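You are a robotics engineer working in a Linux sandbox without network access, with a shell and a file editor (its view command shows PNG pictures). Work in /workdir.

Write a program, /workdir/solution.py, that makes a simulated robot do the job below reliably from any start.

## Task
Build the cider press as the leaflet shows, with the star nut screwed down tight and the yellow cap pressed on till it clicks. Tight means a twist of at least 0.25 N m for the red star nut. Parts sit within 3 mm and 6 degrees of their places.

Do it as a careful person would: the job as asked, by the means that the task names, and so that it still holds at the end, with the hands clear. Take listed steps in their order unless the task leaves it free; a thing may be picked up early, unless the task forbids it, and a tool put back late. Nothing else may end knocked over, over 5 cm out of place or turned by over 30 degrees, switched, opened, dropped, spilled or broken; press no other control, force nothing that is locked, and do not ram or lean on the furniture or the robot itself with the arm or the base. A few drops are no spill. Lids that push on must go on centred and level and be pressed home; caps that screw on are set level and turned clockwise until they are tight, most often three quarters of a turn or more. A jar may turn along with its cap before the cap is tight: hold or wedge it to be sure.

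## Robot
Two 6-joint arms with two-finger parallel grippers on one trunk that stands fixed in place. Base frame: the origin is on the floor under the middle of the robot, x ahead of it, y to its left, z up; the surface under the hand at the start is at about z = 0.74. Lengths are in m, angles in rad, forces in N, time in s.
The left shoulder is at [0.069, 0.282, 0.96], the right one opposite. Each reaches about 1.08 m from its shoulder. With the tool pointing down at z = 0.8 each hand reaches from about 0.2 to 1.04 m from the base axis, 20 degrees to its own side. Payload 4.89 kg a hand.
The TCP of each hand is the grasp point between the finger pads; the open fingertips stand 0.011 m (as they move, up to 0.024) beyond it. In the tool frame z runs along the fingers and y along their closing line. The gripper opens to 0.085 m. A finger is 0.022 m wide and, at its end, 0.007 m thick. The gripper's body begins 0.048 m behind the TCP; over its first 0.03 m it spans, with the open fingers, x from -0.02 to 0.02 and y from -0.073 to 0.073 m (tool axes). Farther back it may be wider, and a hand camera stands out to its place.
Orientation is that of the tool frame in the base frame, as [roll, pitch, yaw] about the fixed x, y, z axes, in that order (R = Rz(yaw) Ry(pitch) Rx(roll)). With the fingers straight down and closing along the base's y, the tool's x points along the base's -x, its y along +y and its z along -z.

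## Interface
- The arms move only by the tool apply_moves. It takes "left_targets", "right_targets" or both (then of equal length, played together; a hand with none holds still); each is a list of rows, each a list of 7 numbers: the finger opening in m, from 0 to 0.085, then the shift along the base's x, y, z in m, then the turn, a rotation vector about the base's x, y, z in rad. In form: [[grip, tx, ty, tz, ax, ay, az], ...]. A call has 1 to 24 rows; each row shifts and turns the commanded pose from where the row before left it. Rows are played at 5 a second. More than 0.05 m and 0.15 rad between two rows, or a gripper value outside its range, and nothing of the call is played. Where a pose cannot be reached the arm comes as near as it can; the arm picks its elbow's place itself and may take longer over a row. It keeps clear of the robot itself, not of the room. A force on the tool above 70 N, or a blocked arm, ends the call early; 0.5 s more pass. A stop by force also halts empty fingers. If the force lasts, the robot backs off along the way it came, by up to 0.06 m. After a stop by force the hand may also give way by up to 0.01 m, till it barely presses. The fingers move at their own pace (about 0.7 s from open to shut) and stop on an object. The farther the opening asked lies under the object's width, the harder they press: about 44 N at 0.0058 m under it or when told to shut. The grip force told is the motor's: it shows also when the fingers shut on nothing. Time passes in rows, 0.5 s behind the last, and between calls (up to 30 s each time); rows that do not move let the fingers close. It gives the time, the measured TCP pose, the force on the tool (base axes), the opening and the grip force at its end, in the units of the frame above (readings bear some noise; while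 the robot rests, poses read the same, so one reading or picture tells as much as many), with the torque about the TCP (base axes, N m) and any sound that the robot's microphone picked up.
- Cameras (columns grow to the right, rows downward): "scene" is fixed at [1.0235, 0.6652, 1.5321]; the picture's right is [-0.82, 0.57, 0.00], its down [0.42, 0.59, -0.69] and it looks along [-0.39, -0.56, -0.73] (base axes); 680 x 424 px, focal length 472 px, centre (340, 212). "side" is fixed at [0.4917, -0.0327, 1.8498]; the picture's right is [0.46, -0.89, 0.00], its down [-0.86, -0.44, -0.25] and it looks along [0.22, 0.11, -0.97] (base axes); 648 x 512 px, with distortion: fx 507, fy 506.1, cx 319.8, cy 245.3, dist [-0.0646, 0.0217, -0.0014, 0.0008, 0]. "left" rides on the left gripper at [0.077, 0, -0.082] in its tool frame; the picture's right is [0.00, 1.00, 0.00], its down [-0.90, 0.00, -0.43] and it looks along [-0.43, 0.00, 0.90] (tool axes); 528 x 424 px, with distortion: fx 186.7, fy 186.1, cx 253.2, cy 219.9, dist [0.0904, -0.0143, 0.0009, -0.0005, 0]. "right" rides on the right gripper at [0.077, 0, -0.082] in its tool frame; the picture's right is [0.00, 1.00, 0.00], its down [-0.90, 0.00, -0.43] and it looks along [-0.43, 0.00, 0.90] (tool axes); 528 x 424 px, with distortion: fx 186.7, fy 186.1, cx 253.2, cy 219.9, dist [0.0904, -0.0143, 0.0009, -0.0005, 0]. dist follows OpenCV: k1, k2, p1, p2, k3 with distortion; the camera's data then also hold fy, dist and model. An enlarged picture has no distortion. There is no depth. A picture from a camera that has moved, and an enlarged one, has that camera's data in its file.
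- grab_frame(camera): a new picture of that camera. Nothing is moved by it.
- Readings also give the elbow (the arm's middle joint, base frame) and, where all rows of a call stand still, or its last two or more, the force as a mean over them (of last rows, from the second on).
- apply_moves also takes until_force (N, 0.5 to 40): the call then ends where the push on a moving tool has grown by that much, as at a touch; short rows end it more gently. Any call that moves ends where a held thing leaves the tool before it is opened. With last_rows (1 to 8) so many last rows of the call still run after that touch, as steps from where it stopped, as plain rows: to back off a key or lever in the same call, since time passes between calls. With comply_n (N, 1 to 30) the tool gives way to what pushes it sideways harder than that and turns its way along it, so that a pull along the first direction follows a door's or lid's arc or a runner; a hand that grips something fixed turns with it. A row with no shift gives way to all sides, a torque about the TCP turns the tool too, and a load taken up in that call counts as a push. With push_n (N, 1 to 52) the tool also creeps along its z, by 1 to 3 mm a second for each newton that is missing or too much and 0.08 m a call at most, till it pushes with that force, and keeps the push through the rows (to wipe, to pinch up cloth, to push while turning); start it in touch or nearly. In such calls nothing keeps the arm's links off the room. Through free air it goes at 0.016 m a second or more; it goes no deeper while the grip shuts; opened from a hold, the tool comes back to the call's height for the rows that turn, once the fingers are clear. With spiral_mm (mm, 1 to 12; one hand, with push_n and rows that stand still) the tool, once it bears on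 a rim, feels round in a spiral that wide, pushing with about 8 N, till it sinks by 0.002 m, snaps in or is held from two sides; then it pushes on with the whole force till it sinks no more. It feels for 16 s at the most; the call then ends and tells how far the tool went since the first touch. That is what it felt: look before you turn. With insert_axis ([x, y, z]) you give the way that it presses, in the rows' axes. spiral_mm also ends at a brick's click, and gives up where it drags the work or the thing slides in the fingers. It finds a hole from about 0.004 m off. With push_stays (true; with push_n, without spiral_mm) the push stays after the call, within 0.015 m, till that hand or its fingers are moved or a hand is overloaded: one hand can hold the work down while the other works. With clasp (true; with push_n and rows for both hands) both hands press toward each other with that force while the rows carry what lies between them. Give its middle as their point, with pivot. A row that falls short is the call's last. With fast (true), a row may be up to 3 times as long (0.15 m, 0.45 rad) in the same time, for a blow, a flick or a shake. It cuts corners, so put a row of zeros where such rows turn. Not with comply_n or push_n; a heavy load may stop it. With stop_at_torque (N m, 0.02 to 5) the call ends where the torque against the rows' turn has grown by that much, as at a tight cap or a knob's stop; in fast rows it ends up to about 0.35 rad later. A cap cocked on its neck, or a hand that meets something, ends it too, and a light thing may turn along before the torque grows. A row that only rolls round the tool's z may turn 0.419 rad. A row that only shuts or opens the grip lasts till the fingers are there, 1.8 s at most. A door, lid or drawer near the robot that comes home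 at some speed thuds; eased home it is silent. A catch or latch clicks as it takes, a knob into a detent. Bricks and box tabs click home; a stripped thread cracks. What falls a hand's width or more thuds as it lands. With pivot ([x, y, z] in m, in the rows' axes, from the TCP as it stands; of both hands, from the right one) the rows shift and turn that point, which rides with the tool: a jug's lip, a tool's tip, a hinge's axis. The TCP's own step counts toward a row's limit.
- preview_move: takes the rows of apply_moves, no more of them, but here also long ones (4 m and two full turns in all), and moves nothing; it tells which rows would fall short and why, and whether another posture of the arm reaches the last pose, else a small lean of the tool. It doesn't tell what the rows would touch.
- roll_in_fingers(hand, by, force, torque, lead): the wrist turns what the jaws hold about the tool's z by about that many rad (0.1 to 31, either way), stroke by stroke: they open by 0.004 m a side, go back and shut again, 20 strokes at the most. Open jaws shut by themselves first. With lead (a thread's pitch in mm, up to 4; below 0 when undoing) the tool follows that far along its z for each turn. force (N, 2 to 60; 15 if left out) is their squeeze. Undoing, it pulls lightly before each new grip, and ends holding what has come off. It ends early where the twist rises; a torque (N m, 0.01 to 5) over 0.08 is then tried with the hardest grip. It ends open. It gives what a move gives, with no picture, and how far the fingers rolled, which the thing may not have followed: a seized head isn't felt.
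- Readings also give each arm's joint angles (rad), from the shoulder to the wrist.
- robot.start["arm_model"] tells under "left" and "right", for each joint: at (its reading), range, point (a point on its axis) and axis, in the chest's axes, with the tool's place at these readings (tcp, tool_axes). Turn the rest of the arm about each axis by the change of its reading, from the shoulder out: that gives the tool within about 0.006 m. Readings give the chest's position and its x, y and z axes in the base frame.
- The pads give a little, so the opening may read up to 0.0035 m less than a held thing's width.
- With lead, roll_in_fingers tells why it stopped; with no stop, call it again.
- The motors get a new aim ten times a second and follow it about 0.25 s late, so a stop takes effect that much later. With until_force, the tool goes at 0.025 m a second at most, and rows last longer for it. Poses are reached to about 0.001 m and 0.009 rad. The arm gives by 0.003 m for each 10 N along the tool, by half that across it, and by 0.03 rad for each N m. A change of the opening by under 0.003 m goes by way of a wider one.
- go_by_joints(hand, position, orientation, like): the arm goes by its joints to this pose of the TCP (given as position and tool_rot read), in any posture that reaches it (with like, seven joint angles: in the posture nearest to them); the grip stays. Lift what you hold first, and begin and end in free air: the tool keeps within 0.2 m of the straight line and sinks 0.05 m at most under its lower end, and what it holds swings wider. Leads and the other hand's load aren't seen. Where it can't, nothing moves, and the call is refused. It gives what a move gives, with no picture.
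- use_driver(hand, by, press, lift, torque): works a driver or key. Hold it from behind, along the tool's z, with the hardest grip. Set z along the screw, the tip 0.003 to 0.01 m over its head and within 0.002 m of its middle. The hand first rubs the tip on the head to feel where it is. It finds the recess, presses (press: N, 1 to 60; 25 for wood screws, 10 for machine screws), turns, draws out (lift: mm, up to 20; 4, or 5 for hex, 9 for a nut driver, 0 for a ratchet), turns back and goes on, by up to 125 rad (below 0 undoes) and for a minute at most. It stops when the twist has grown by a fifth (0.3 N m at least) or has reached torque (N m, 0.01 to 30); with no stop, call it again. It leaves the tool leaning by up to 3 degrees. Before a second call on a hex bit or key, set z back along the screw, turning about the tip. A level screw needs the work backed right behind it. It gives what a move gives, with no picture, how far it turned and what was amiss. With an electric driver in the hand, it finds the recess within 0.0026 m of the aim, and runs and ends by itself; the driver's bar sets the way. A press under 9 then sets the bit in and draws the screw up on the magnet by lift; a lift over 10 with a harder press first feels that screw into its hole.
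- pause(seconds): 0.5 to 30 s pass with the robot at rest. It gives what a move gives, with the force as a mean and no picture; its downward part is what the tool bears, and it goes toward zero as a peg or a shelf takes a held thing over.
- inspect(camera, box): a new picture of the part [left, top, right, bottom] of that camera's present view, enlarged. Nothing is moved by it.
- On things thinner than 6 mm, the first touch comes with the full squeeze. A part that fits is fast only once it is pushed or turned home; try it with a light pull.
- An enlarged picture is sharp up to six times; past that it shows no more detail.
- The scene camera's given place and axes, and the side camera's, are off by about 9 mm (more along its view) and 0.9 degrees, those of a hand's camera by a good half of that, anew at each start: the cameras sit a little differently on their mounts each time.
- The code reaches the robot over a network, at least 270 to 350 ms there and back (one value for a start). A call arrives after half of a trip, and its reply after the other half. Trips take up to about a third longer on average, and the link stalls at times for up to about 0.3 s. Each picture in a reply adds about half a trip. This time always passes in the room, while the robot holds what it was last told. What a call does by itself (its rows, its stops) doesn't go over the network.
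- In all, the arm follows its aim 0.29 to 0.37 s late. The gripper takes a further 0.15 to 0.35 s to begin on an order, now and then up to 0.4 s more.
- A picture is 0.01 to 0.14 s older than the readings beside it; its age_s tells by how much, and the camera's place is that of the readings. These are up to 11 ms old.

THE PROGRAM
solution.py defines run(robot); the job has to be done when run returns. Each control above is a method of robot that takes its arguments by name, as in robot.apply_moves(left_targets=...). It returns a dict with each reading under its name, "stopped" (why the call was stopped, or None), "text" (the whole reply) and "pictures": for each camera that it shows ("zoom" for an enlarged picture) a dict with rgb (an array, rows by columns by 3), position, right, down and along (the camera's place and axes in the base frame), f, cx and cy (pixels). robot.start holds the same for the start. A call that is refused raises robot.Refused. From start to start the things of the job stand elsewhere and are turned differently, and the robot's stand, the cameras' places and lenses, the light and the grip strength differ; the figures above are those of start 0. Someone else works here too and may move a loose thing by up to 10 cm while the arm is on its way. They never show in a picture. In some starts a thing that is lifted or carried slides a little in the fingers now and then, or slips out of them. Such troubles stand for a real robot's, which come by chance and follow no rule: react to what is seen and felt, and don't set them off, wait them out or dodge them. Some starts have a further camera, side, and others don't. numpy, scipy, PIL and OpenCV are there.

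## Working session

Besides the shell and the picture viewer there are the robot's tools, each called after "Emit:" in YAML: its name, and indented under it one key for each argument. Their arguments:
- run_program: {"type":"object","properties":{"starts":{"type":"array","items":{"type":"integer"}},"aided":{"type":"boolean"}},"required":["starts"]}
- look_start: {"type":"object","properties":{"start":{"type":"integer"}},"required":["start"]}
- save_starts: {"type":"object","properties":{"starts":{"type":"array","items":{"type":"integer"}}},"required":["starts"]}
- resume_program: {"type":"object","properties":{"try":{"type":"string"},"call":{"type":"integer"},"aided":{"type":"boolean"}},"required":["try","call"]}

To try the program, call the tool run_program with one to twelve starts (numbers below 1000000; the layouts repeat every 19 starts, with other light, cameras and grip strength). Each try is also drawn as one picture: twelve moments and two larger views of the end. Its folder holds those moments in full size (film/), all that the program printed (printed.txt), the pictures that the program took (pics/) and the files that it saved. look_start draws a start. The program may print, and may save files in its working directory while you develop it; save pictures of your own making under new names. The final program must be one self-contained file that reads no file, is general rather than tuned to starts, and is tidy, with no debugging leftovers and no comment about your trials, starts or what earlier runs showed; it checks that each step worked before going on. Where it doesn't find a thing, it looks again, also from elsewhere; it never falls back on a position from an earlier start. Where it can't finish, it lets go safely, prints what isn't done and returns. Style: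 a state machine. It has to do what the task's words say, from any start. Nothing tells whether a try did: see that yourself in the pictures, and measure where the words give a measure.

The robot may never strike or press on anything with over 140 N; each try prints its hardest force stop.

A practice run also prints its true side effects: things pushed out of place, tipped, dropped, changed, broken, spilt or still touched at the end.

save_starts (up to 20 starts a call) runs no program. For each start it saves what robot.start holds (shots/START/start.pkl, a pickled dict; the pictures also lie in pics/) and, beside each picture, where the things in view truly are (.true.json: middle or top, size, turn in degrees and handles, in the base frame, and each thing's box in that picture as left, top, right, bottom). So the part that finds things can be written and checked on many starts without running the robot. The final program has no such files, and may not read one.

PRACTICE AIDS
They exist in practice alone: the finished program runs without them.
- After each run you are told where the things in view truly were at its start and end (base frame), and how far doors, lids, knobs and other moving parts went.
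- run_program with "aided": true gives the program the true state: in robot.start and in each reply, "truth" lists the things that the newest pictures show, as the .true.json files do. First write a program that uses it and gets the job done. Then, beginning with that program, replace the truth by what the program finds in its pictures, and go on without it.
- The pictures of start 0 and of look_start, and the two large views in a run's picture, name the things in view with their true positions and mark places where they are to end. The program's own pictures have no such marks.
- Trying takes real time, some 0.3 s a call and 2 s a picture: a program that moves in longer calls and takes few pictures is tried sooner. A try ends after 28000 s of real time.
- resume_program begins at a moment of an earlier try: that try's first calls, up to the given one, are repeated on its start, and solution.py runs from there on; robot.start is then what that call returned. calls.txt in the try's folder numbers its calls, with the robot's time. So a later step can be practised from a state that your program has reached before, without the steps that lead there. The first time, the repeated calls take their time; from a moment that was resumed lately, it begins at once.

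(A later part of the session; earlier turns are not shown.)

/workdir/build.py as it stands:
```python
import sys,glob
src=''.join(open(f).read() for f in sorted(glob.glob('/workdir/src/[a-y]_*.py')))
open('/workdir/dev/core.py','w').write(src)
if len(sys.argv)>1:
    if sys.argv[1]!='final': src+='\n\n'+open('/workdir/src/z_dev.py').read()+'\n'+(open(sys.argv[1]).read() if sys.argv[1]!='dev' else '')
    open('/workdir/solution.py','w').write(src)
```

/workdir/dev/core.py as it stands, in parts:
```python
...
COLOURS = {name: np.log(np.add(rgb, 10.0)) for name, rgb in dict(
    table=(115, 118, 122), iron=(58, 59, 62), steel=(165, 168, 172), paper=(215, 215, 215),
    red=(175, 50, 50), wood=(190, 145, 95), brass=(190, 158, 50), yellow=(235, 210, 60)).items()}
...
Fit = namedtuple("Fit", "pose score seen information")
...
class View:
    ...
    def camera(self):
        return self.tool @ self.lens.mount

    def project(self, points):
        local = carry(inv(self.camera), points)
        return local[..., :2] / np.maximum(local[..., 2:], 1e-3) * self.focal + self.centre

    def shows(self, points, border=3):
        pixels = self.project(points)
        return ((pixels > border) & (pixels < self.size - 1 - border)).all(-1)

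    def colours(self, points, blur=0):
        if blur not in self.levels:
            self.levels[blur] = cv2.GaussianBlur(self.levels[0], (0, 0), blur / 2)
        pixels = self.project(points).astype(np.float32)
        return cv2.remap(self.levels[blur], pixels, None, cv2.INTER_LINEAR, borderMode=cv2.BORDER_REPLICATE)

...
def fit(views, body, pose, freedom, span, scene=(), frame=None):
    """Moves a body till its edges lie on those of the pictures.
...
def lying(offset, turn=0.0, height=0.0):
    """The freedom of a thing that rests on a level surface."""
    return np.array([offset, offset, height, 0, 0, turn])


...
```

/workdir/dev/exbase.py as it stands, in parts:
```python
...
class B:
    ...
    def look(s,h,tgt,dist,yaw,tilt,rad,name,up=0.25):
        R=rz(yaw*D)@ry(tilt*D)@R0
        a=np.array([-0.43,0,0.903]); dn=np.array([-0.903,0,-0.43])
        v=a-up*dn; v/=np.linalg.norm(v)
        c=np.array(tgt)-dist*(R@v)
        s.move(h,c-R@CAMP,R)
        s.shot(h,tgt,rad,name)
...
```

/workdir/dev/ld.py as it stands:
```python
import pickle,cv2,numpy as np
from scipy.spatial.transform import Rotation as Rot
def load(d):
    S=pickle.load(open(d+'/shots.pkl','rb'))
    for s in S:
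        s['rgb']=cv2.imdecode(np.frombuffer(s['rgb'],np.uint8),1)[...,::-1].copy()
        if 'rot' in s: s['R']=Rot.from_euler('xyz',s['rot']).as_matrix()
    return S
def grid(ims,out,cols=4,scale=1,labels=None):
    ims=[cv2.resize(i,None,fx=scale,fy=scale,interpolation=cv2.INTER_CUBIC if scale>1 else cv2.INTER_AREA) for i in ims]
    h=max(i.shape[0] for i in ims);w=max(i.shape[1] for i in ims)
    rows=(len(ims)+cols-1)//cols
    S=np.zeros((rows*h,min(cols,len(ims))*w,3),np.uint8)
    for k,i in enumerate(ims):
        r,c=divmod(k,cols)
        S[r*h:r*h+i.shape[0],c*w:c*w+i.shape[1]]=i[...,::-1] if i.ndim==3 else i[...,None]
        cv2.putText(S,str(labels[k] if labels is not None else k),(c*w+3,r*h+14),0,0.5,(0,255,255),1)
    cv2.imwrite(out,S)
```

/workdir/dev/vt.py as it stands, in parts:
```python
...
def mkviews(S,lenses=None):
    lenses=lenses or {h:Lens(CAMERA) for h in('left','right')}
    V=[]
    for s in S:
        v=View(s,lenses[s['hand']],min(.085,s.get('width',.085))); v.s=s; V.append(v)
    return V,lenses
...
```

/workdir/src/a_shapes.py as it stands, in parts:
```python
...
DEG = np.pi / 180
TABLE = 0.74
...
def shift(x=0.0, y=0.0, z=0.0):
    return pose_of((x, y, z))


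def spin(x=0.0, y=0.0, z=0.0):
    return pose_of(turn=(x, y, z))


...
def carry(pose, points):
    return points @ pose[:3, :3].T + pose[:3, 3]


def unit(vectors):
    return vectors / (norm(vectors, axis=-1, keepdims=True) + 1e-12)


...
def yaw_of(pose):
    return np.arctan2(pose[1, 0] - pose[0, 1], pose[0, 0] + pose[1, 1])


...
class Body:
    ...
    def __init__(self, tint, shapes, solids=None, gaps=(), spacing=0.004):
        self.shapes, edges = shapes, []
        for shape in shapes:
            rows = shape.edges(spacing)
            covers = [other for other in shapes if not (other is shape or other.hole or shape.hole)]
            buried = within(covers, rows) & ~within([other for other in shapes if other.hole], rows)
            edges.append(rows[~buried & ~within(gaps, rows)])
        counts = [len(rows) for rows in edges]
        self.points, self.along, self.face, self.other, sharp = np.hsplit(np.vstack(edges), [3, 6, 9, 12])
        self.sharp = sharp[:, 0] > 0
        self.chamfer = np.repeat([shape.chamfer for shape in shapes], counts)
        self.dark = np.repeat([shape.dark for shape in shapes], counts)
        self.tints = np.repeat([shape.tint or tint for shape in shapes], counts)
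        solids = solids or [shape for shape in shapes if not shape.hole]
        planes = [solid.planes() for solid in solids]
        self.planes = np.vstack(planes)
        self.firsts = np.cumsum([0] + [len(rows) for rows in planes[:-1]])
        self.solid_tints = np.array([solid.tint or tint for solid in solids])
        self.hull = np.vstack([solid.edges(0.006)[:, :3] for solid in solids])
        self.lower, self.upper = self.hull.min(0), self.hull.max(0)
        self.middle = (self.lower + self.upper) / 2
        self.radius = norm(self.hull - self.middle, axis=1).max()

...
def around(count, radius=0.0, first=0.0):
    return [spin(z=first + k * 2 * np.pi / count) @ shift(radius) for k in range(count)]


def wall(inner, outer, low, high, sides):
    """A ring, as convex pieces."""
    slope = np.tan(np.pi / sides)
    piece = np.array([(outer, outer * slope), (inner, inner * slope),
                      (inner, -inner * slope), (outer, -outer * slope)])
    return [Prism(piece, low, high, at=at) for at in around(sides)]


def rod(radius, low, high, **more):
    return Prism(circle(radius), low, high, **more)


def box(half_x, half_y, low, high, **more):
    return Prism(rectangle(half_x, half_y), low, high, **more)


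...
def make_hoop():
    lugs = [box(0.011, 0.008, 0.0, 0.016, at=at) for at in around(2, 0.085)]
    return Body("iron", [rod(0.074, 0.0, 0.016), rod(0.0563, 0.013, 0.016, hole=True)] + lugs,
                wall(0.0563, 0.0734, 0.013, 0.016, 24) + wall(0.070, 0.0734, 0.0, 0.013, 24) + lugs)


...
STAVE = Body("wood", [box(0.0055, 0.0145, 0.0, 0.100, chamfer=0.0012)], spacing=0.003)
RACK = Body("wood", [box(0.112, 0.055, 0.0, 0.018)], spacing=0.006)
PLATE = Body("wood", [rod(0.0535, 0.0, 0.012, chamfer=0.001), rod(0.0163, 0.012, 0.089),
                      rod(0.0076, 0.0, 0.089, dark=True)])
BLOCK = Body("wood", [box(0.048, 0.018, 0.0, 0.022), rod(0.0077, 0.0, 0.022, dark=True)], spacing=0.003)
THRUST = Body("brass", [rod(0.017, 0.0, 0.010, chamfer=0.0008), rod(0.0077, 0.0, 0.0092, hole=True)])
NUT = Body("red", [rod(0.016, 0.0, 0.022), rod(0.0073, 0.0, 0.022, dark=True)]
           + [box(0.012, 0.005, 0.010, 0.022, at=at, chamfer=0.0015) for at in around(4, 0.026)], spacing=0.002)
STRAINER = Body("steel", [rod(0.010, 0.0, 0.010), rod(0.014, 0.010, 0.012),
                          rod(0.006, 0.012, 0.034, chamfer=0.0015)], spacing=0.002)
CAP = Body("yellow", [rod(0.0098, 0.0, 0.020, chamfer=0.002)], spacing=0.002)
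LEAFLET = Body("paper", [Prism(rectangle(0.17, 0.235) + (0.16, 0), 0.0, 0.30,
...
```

View /workdir/s1.png

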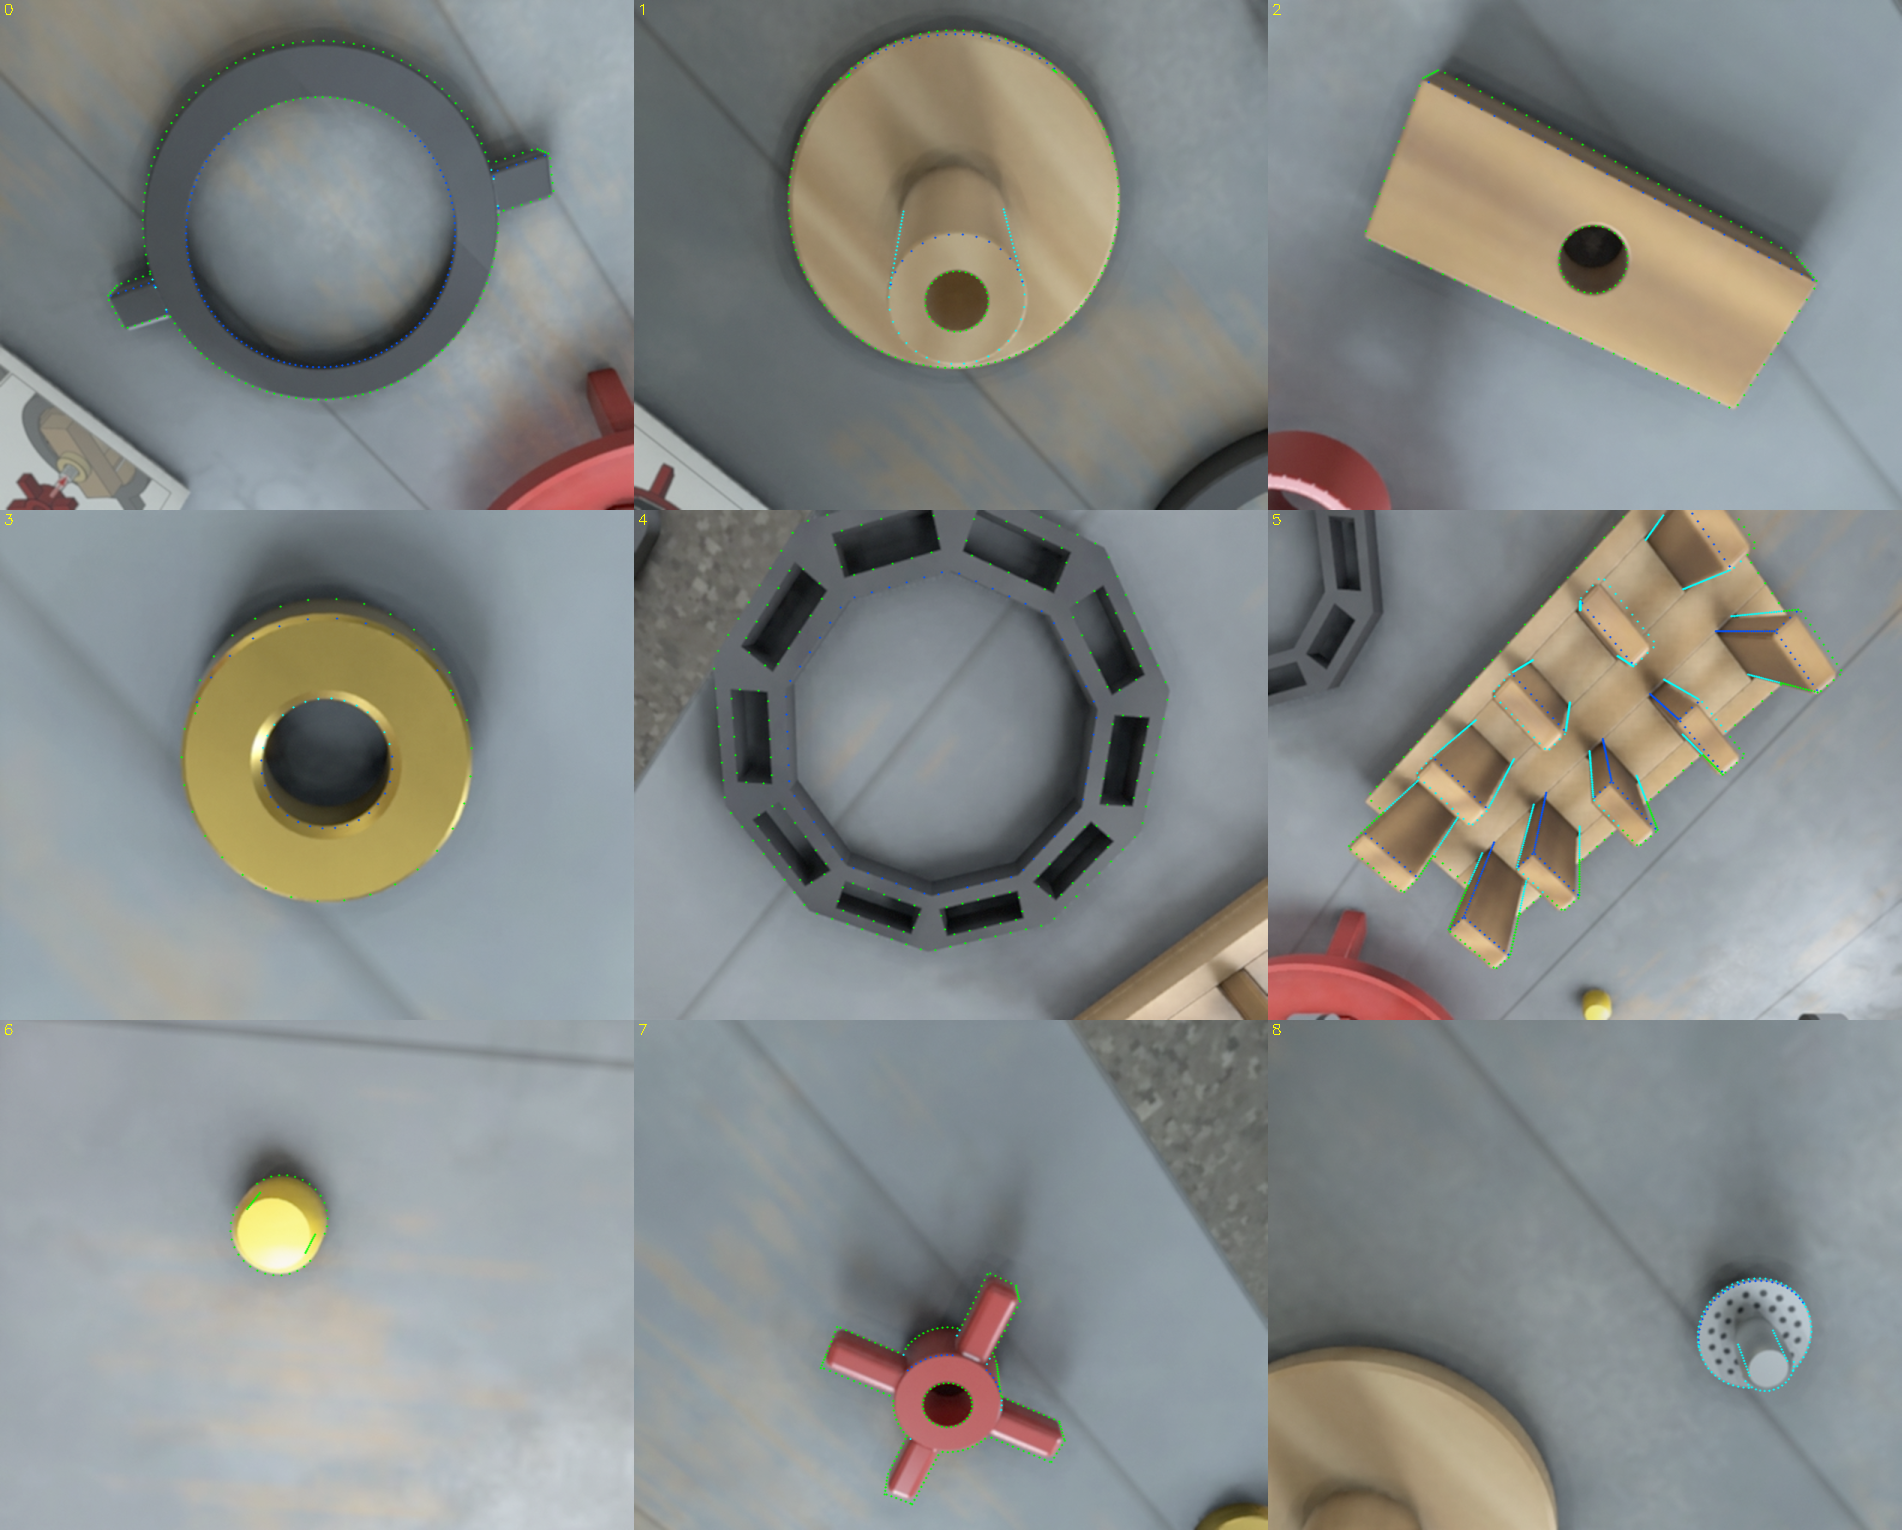

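```bash
cd /workdir && python3 - <<'EOF'
p='src/a_shapes.py'; s=open(p).read()
s=s.replace("self.chamfer = np.repeat([shape.chamfer for shape in shapes], counts)","self.chamfer = np.repeat([shape.chamfer for shape in shapes], counts) * self.sharp")
s=s.replace("box(0.011, 0.008, 0.0, 0.016, at=at) for at in around(2, 0.085)","box(0.011, 0.008, 0.001, 0.0155, at=at, chamfer=0.0008) for at in around(2, 0.085)")
s=s.replace("[rod(0.074, 0.0, 0.016), rod(0.0563, 0.013, 0.016, hole=True)]","[rod(0.074, 0.0, 0.016), rod(0.0566, 0.013, 0.016, hole=True)]").replace("wall(0.0563, 0.0734","wall(0.0566, 0.0734")
s=s.replace("rod(0.0535, 0.0, 0.012, chamfer=0.001), rod(0.0163, 0.012, 0.089),","rod(0.054, 0.0, 0.012, chamfer=0.0008), rod(0.017, 0.012, 0.089, chamfer=0.0008),")
s=s.replace("box(0.048, 0.018, 0.0, 0.022), rod(0.0077, 0.0, 0.022, dark=True)], spacing=0.003)","box(0.048, 0.018, 0.0, 0.022, chamfer=0.0007), rod(0.0077, 0.0, 0.022, dark=True)],\n             spacing=0.003)")
s=s.replace("rod(0.0077, 0.0, 0.0092, hole=True)","rod(0.0075, 0.0, 0.009, hole=True)")
s=s.replace("[rod(0.016, 0.0, 0.022), rod(0.0073","[rod(0.016, 0.0, 0.022, chamfer=0.0007), rod(0.0072").replace("0.010, 0.022, at=at, chamfer=0.0015)","0.010, 0.0215, at=at, chamfer=0.0022)")
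s=s.replace("rod(0.006, 0.012, 0.034, chamfer=0.0015)","rod(0.006, 0.012, 0.033, chamfer=0.0018)")
s=s.replace("rod(0.0098, 0.0, 0.020, chamfer=0.002)","rod(0.0098, 0.0, 0.019, chamfer=0.002)")
s=s.replace("box(0.112, 0.055, 0.0, 0.018)","box(0.1121, 0.0552, 0.0, 0.018)")
s=s.replace("        self.shapes, edges = shapes, []\n","        self.tint, self.shapes, edges = tint, shapes, []\n")
open(p,'w').write(s)
EOF
cat > src/c_detect.py <<'EOF'


# ---------------------------------------------------------------- finding things on the table

CELL = 0.002
CHROMA = np.array([[1, -1, 0] / np.sqrt(2), [1, 1, -2] / np.sqrt(6)]).T


class Plan:
    """The views drawn from above, as a level at the given height would look."""

    def __init__(self, views, height, corner=(0.2, -0.76), size=(0.92, 1.52)):
        self.corner = np.array(corner)
        x, y = np.meshgrid(*(low + np.arange(0, length, CELL) for low, length in zip(corner, size)))
        self.points = np.dstack([x, y, np.full(x.shape, TABLE + height)])
        self.colours, self.rough = np.zeros(x.shape + (3,), np.float32), np.zeros(x.shape, np.float32)
        steepest = np.zeros(x.shape)
        for view in views:
            steep = unit(view.camera[:3, 3] - self.points)[..., 2] * view.shows(self.points)
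            better = steep > steepest
            grey = view.levels[0].mean(2)
            rough = np.abs(cv2.GaussianBlur(grey, (0, 0), 0.7) - cv2.GaussianBlur(grey, (0, 0), 2))
            pixels = view.project(self.points).astype(np.float32)
            self.colours[better] = view.colours(self.points, 2)[better]
            self.rough[better] = cv2.remap(cv2.blur(rough, (5, 5)), pixels, None, cv2.INTER_LINEAR)[better]
            steepest = np.maximum(steep, steepest)
        self.known = steepest > 0

    def likeness(self, tint):
        """How much each cell looks like the tint, from 0 to 1."""
        chroma, grey = self.colours @ CHROMA, self.colours.mean(2)
        plain = np.exp(-(norm(chroma, axis=2) / 0.35) ** 4)
        if tint == "steel":
            return np.tanh(self.rough / 0.025) * plain
        if tint == "paper":
            return np.clip((grey - np.median(grey[self.known]) - 0.15) / 0.3, 0, 1) * plain
        if tint == "iron":
            near = cv2.medianBlur((grey * 40).astype(np.uint8), 61) / 40
            return np.clip((near - grey + 0.1) / 0.6, 0, 1) * plain
        usual = COLOURS[tint] @ CHROMA
        hue = np.arccos(np.clip(unit(chroma) @ unit(usual), -1, 1))
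        return np.clip((norm(chroma, axis=2) / norm(usual) - 0.25) / 0.35, 0, 1) * np.exp(-(hue / (30 * DEG)) ** 4)

    def covered(self, things):
        """The cells on which the things stand."""
        mask = np.zeros(self.known.shape, np.uint8)
        for body, pose in things:
            mask |= footprint(body, shift(*-self.corner) @ pose, mask.shape)
        return mask > 0

    def seeds(self, body, rest, turns, taken=(), count=4, band=0.01):
        """The poses at which the body's footprint matches best, with their scores."""
        likeness = (self.likeness(body.tint) * self.known).astype(np.float32)
        free = (self.known & ~self.covered(taken)).astype(np.float32)
        half = int((norm(carry(rest, body.hull)[:, :2], axis=1).max() + band) / CELL) + 2
        scores = []
        for turn in turns:
            inside = footprint(body, shift(half * CELL, half * CELL) @ spin(z=turn) @ rest, (2 * half + 1,) * 2)
            depth = (ndimage.distance_transform_edt(inside) - ndimage.distance_transform_edt(1 - inside)) * CELL
            inner = np.where(depth > band, 0.3, 1.0) * inside
            outer = (depth < -CELL) * (depth > -band - CELL)
            scores.append(cv2.filter2D(likeness * free, -1, inner / inner.sum(), borderType=cv2.BORDER_CONSTANT)
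                          - cv2.filter2D(likeness * free + 0.3 * (1 - free), -1, outer / outer.sum()))
        best, found = np.max(scores, 0), []
        for _ in range(count):
            cell = np.unravel_index(best.argmax(), best.shape)
            turn = turns[np.argmax([score[cell] for score in scores])]
            found.append((best[cell], shift(*self.points[cell][:2], TABLE) @ spin(z=turn) @ rest))
            best[norm(self.points - self.points[cell], axis=2) < min(0.03, body.radius)] = -1
        return found


def footprint(body, pose, shape):
    mask = np.zeros(shape, np.uint8)
    for piece in sorted(body.shapes, key=lambda piece: piece.hole):
        if not piece.hole or (body.tint == "iron") != piece.dark:
            corners = carry(pose, np.r_[piece.low, piece.high])[:, :2] / CELL
            cv2.fillConvexPoly(mask, cv2.convexHull(np.rint(corners * 16).astype(np.int32)),
                               int(not piece.hole), shift=4)
    return mask
EOF
python3 build.py && cd dev && cat > t5.py <<'EOF'
from vt import *
import sys
ims=[]
for k in map(int,sys.argv[1:]):
    S=load(f'../runs/005_start{k}'); V,L=mkviews(S)
    t=time.time(); low=Plan(V,.015); high=Plan(V,.05); taken=[]
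    im=cv2.resize((np.clip(np.exp(low.colours)-10,0,255)).astype(np.uint8),None,fx=1,fy=1); print('start',k)
    for n,per,step in(('PAN',360,6),('RACK',180,4),('LEAFLET',360,4),('PLATE',1,1),('BLOCK',180,7.5),('FOOT',36,6),('HOOP',180,6),('NUT',90,10),('THRUST',1,1),('CAP',1,1),('STRAINER',1,1)):
        b=globals()[n]; pl=high if n=='PAN' else low; res=[]
        for sc,p in pl.seeds(b,np.eye(4),np.arange(0,per,step)*DEG,taken,3):
            if n=='LEAFLET': res.append((sc,sc,0,p)); continue
            vs=sorted([v for v in V if v.shows(p[:3,3],-30)],key=lambda v:-v.shows(carry(p,b.hull)).mean()+norm(v.camera[:2,3]-p[:2,3]))[:1]
            f=fit(vs,b,p,lying(.006,.06*(per>1),.004),.008) if vs else Fit(p,0,0,0)
            res.append((sc*f.score,sc,f.score,f.pose))
        res.sort(key=lambda r:-r[0]); p=res[0][3]; taken.append((b,p))
        print('  %-8s'%n,np.round(p[:2,3],3),'%4d'%(yaw_of(p)/DEG),' | '.join('%.2f %.2f'%r[1:3] for r in res))
        m=low.covered([(b,p)]); c,_=cv2.findContours(m.astype(np.uint8),cv2.RETR_LIST,cv2.CHAIN_APPROX_NONE); cv2.drawContours(im,c,-1,(0,255,0),1)
    print(time.time()-t); ims.append(im)
grid(ims,'../s1.png',3,1.2)
EOF
python3 t5.py 19 21 25 27 33 35
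```

```text
start 19
  PAN      [0.74 0.1 ]  -86 0.86 0.84 | 0.43 0.20 | 0.37 0.12
  RACK     [0.71 0.4 ]   98 0.82 0.67 | 0.52 0.53 | 0.52 0.48
  LEAFLET  [0.68 0.5 ]  -87 0.12 0.00 | 0.12 0.00 | 0.12 0.00
  PLATE    [ 0.72 -0.37]    0 0.82 0.84 | 0.39 0.14 | 0.33 0.12
  BLOCK    [0.56 0.04]   60 0.85 0.87 | 0.49 0.37 | 0.47 0.39
  FOOT     [ 0.77 -0.11]    1 0.39 0.24 | 0.12 0.17 | 0.11 0.12
  HOOP     [ 0.73 -0.37]   40 0.15 0.26 | 0.13 0.11 | 0.12 0.12
  NUT      [ 0.58 -0.27]   10 0.89 0.73 | 0.33 0.17 | 0.34 0.14
  THRUST   [ 0.56 -0.17]    0 0.87 0.79 | 0.12 0.14 | 0.10 0.13
  CAP      [ 0.55 -0.  ]    0 0.11 0.33 | 0.06 0.43 | 0.09 0.13
  STRAINER [ 0.61 -0.1 ]    0 0.61 0.86 | 0.52 0.44 | 0.44 0.40
29.6916766166687
start 21
  PAN      [0.51 0.02]  -89 0.85 0.87 | 0.41 0.21 | 0.40 0.16
  RACK     [0.57 0.28]   78 0.85 0.70 | 0.54 0.62 | 0.54 0.53
  LEAFLET  [0.54 0.35]   -8 0.31 0.00 | 0.31 0.00 | 0.30 0.00
  PLATE    [ 0.58 -0.37]    0 0.78 0.86 | 0.32 0.13 | 0.28 0.11
  BLOCK    [ 0.78 -0.46]   59 0.50 0.23 | 0.41 0.24 | 0.42 0.19
  FOOT     [0.39 0.22]   16 0.16 0.76 | 0.44 0.20 | 0.12 0.11
  HOOP     [ 0.47 -0.19]    9 0.32 0.64 | 0.13 0.22 | 0.11 0.19
  NUT      [ 0.42 -0.39]    5 0.79 0.73 | 0.19 0.31 | 0.20 0.12
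  THRUST   [ 0.72 -0.45]    0 0.56 0.56 | 0.54 0.40 | 0.38 0.41
  CAP      [ 0.83 -0.46]    0 0.77 0.42 | 0.96 0.32 | 0.60 0.27
  STRAINER [ 0.89 -0.28]    0 0.57 0.50 | 0.46 0.51 | 0.46 0.32
30.55183720588684
start 25
  PAN      [0.36 0.19]  128 0.26 0.74 | 0.23 0.14 | 0.23 0.11
  RACK     [0.57 0.29]   89 0.76 0.72 | 0.52 0.47 | 0.48 0.44
  LEAFLET  [ 0.59 -0.11]    0 0.30 0.00 | 0.30 0.00 | 0.29 0.00
  PLATE    [ 0.58 -0.29]    0 0.33 0.88 | 0.24 0.11 | 0.14 0.08
  BLOCK    [ 0.39 -0.1 ]   45 0.19 0.22 | 0.18 0.21 | 0.14 0.09
  FOOT     [0.43 0.53]   20 0.37 0.33 | 0.22 0.19 | 0.12 0.11
  HOOP     [ 0.53 -0.1 ]   65 0.16 0.24 | 0.14 0.13 | 0.13 0.14
  NUT      [ 0.41 -0.29]   77 0.84 0.77 | 0.16 0.18 | 0.14 0.18
  THRUST   [0.75 0.41]    0 0.33 0.27 | 0.31 0.19 | 0.15 0.22
  CAP      [0.74 0.41]    0 0.13 0.76 | 0.10 0.38 | 0.08 0.29
  STRAINER [ 0.71 -0.52]    0 0.36 0.40 | 0.41 0.30 | 0.42 0.00
29.826696634292603
start 27
  PAN      [0.74 0.09]   79 0.81 0.81 | 0.43 0.34 | 0.42 0.19
  RACK     [0.82 0.34]   83 0.67 0.66 | 0.39 0.25 | 0.43 0.13
  LEAFLET  [ 0.51 -0.47]    0 0.09 0.00 | 0.09 0.00 | 0.07 0.00
  PLATE    [ 0.59 -0.09]    0 0.35 0.12 | 0.26 0.12 | 0.23 0.10
  BLOCK    [ 0.89 -0.56]    0 0.36 0.33 | 0.34 0.14 | 0.32 0.13
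  FOOT     [0.63 0.36]   16 0.40 0.80 | 0.49 0.30 | 0.13 0.07
  HOOP     [ 0.78 -0.15]  160 0.46 0.85 | 0.14 0.25 | 0.13 0.09
  NUT      [0.83 0.01]   25 0.45 0.20 | 0.27 0.23 | 0.30 0.21
  THRUST   [0.8 0.5]    0 0.44 0.22 | 0.37 0.23 | 0.34 0.24
  CAP      [ 0.59 -0.23]    0 0.46 0.40 | 0.36 0.45 | 0.39 0.39
  STRAINER [ 0.9  -0.32]    0 0.39 0.84 | 0.47 0.55 | 0.46 0.54
29.577098846435547
start 33
  PAN      [0.71 0.01]  -90 0.85 0.76 | 0.44 0.19 | 0.39 0.14
  RACK     [0.84 0.24]   92 0.64 0.68 | 0.39 0.45 | 0.41 0.32
  LEAFLET  [0.73 0.35] -171 0.12 0.00 | 0.12 0.00 | 0.11 0.00
  PLATE    [ 0.75 -0.45]    0 0.82 0.87 | 0.36 0.14 | 0.33 0.10
  BLOCK    [ 0.54 -0.06]   93 0.89 0.88 | 0.51 0.43 | 0.53 0.41
  FOOT     [ 0.71 -0.21]   19 0.45 0.25 | 0.10 0.13 | 0.10 0.11
  HOOP     [ 0.68 -0.55]  133 0.11 0.13 | 0.11 0.11 | 0.12 0.08
  NUT      [ 0.53 -0.41]   69 0.88 0.78 | 0.32 0.16 | 0.29 0.17
  THRUST   [ 0.86 -0.3 ]    0 0.90 0.88 | 0.44 0.27 | 0.36 0.23
  CAP      [0.75 0.46]    0 0.89 0.61 | 0.47 0.54 | 0.43 0.46
  STRAINER [ 0.62 -0.38]    0 0.54 0.83 | 0.40 0.52 | 0.41 0.46
30.225791454315186
start 35
  PAN      [ 0.77 -0.03]  -91 0.39 0.59 | 0.23 0.17 | 0.23 0.13
  RACK     [0.89 0.2 ]   53 0.47 0.74 | 0.37 0.36 | 0.32 0.12
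  LEAFLET  [0.51 0.33]    0 0.11 0.00 | 0.11 0.00 | 0.11 0.00
  PLATE    [ 0.76 -0.49]    0 0.80 0.88 | 0.33 0.14 | 0.33 0.11
  BLOCK    [ 0.55 -0.26]  120 0.91 0.90 | 0.49 0.46 | 0.48 0.38
  FOOT     [ 0.74 -0.26]    0 0.35 0.29 | 0.13 0.13 | 0.13 0.10
  HOOP     [ 0.73 -0.27]  111 0.21 0.30 | 0.15 0.17 | 0.15 0.11
  NUT      [ 0.58 -0.41]   81 0.79 0.87 | 0.23 0.22 | 0.27 0.13
  THRUST   [0.55 0.01]    0 0.78 0.87 | 0.22 0.18 | 0.12 0.11
  CAP      [0.91 0.11]    0 0.39 0.28 | 0.17 0.50 | 0.09 0.36
  STRAINER [ 0.58 -0.04]    0 0.56 0.91 | 0.48 0.31 | 0.46 0.00
32.007872343063354
```

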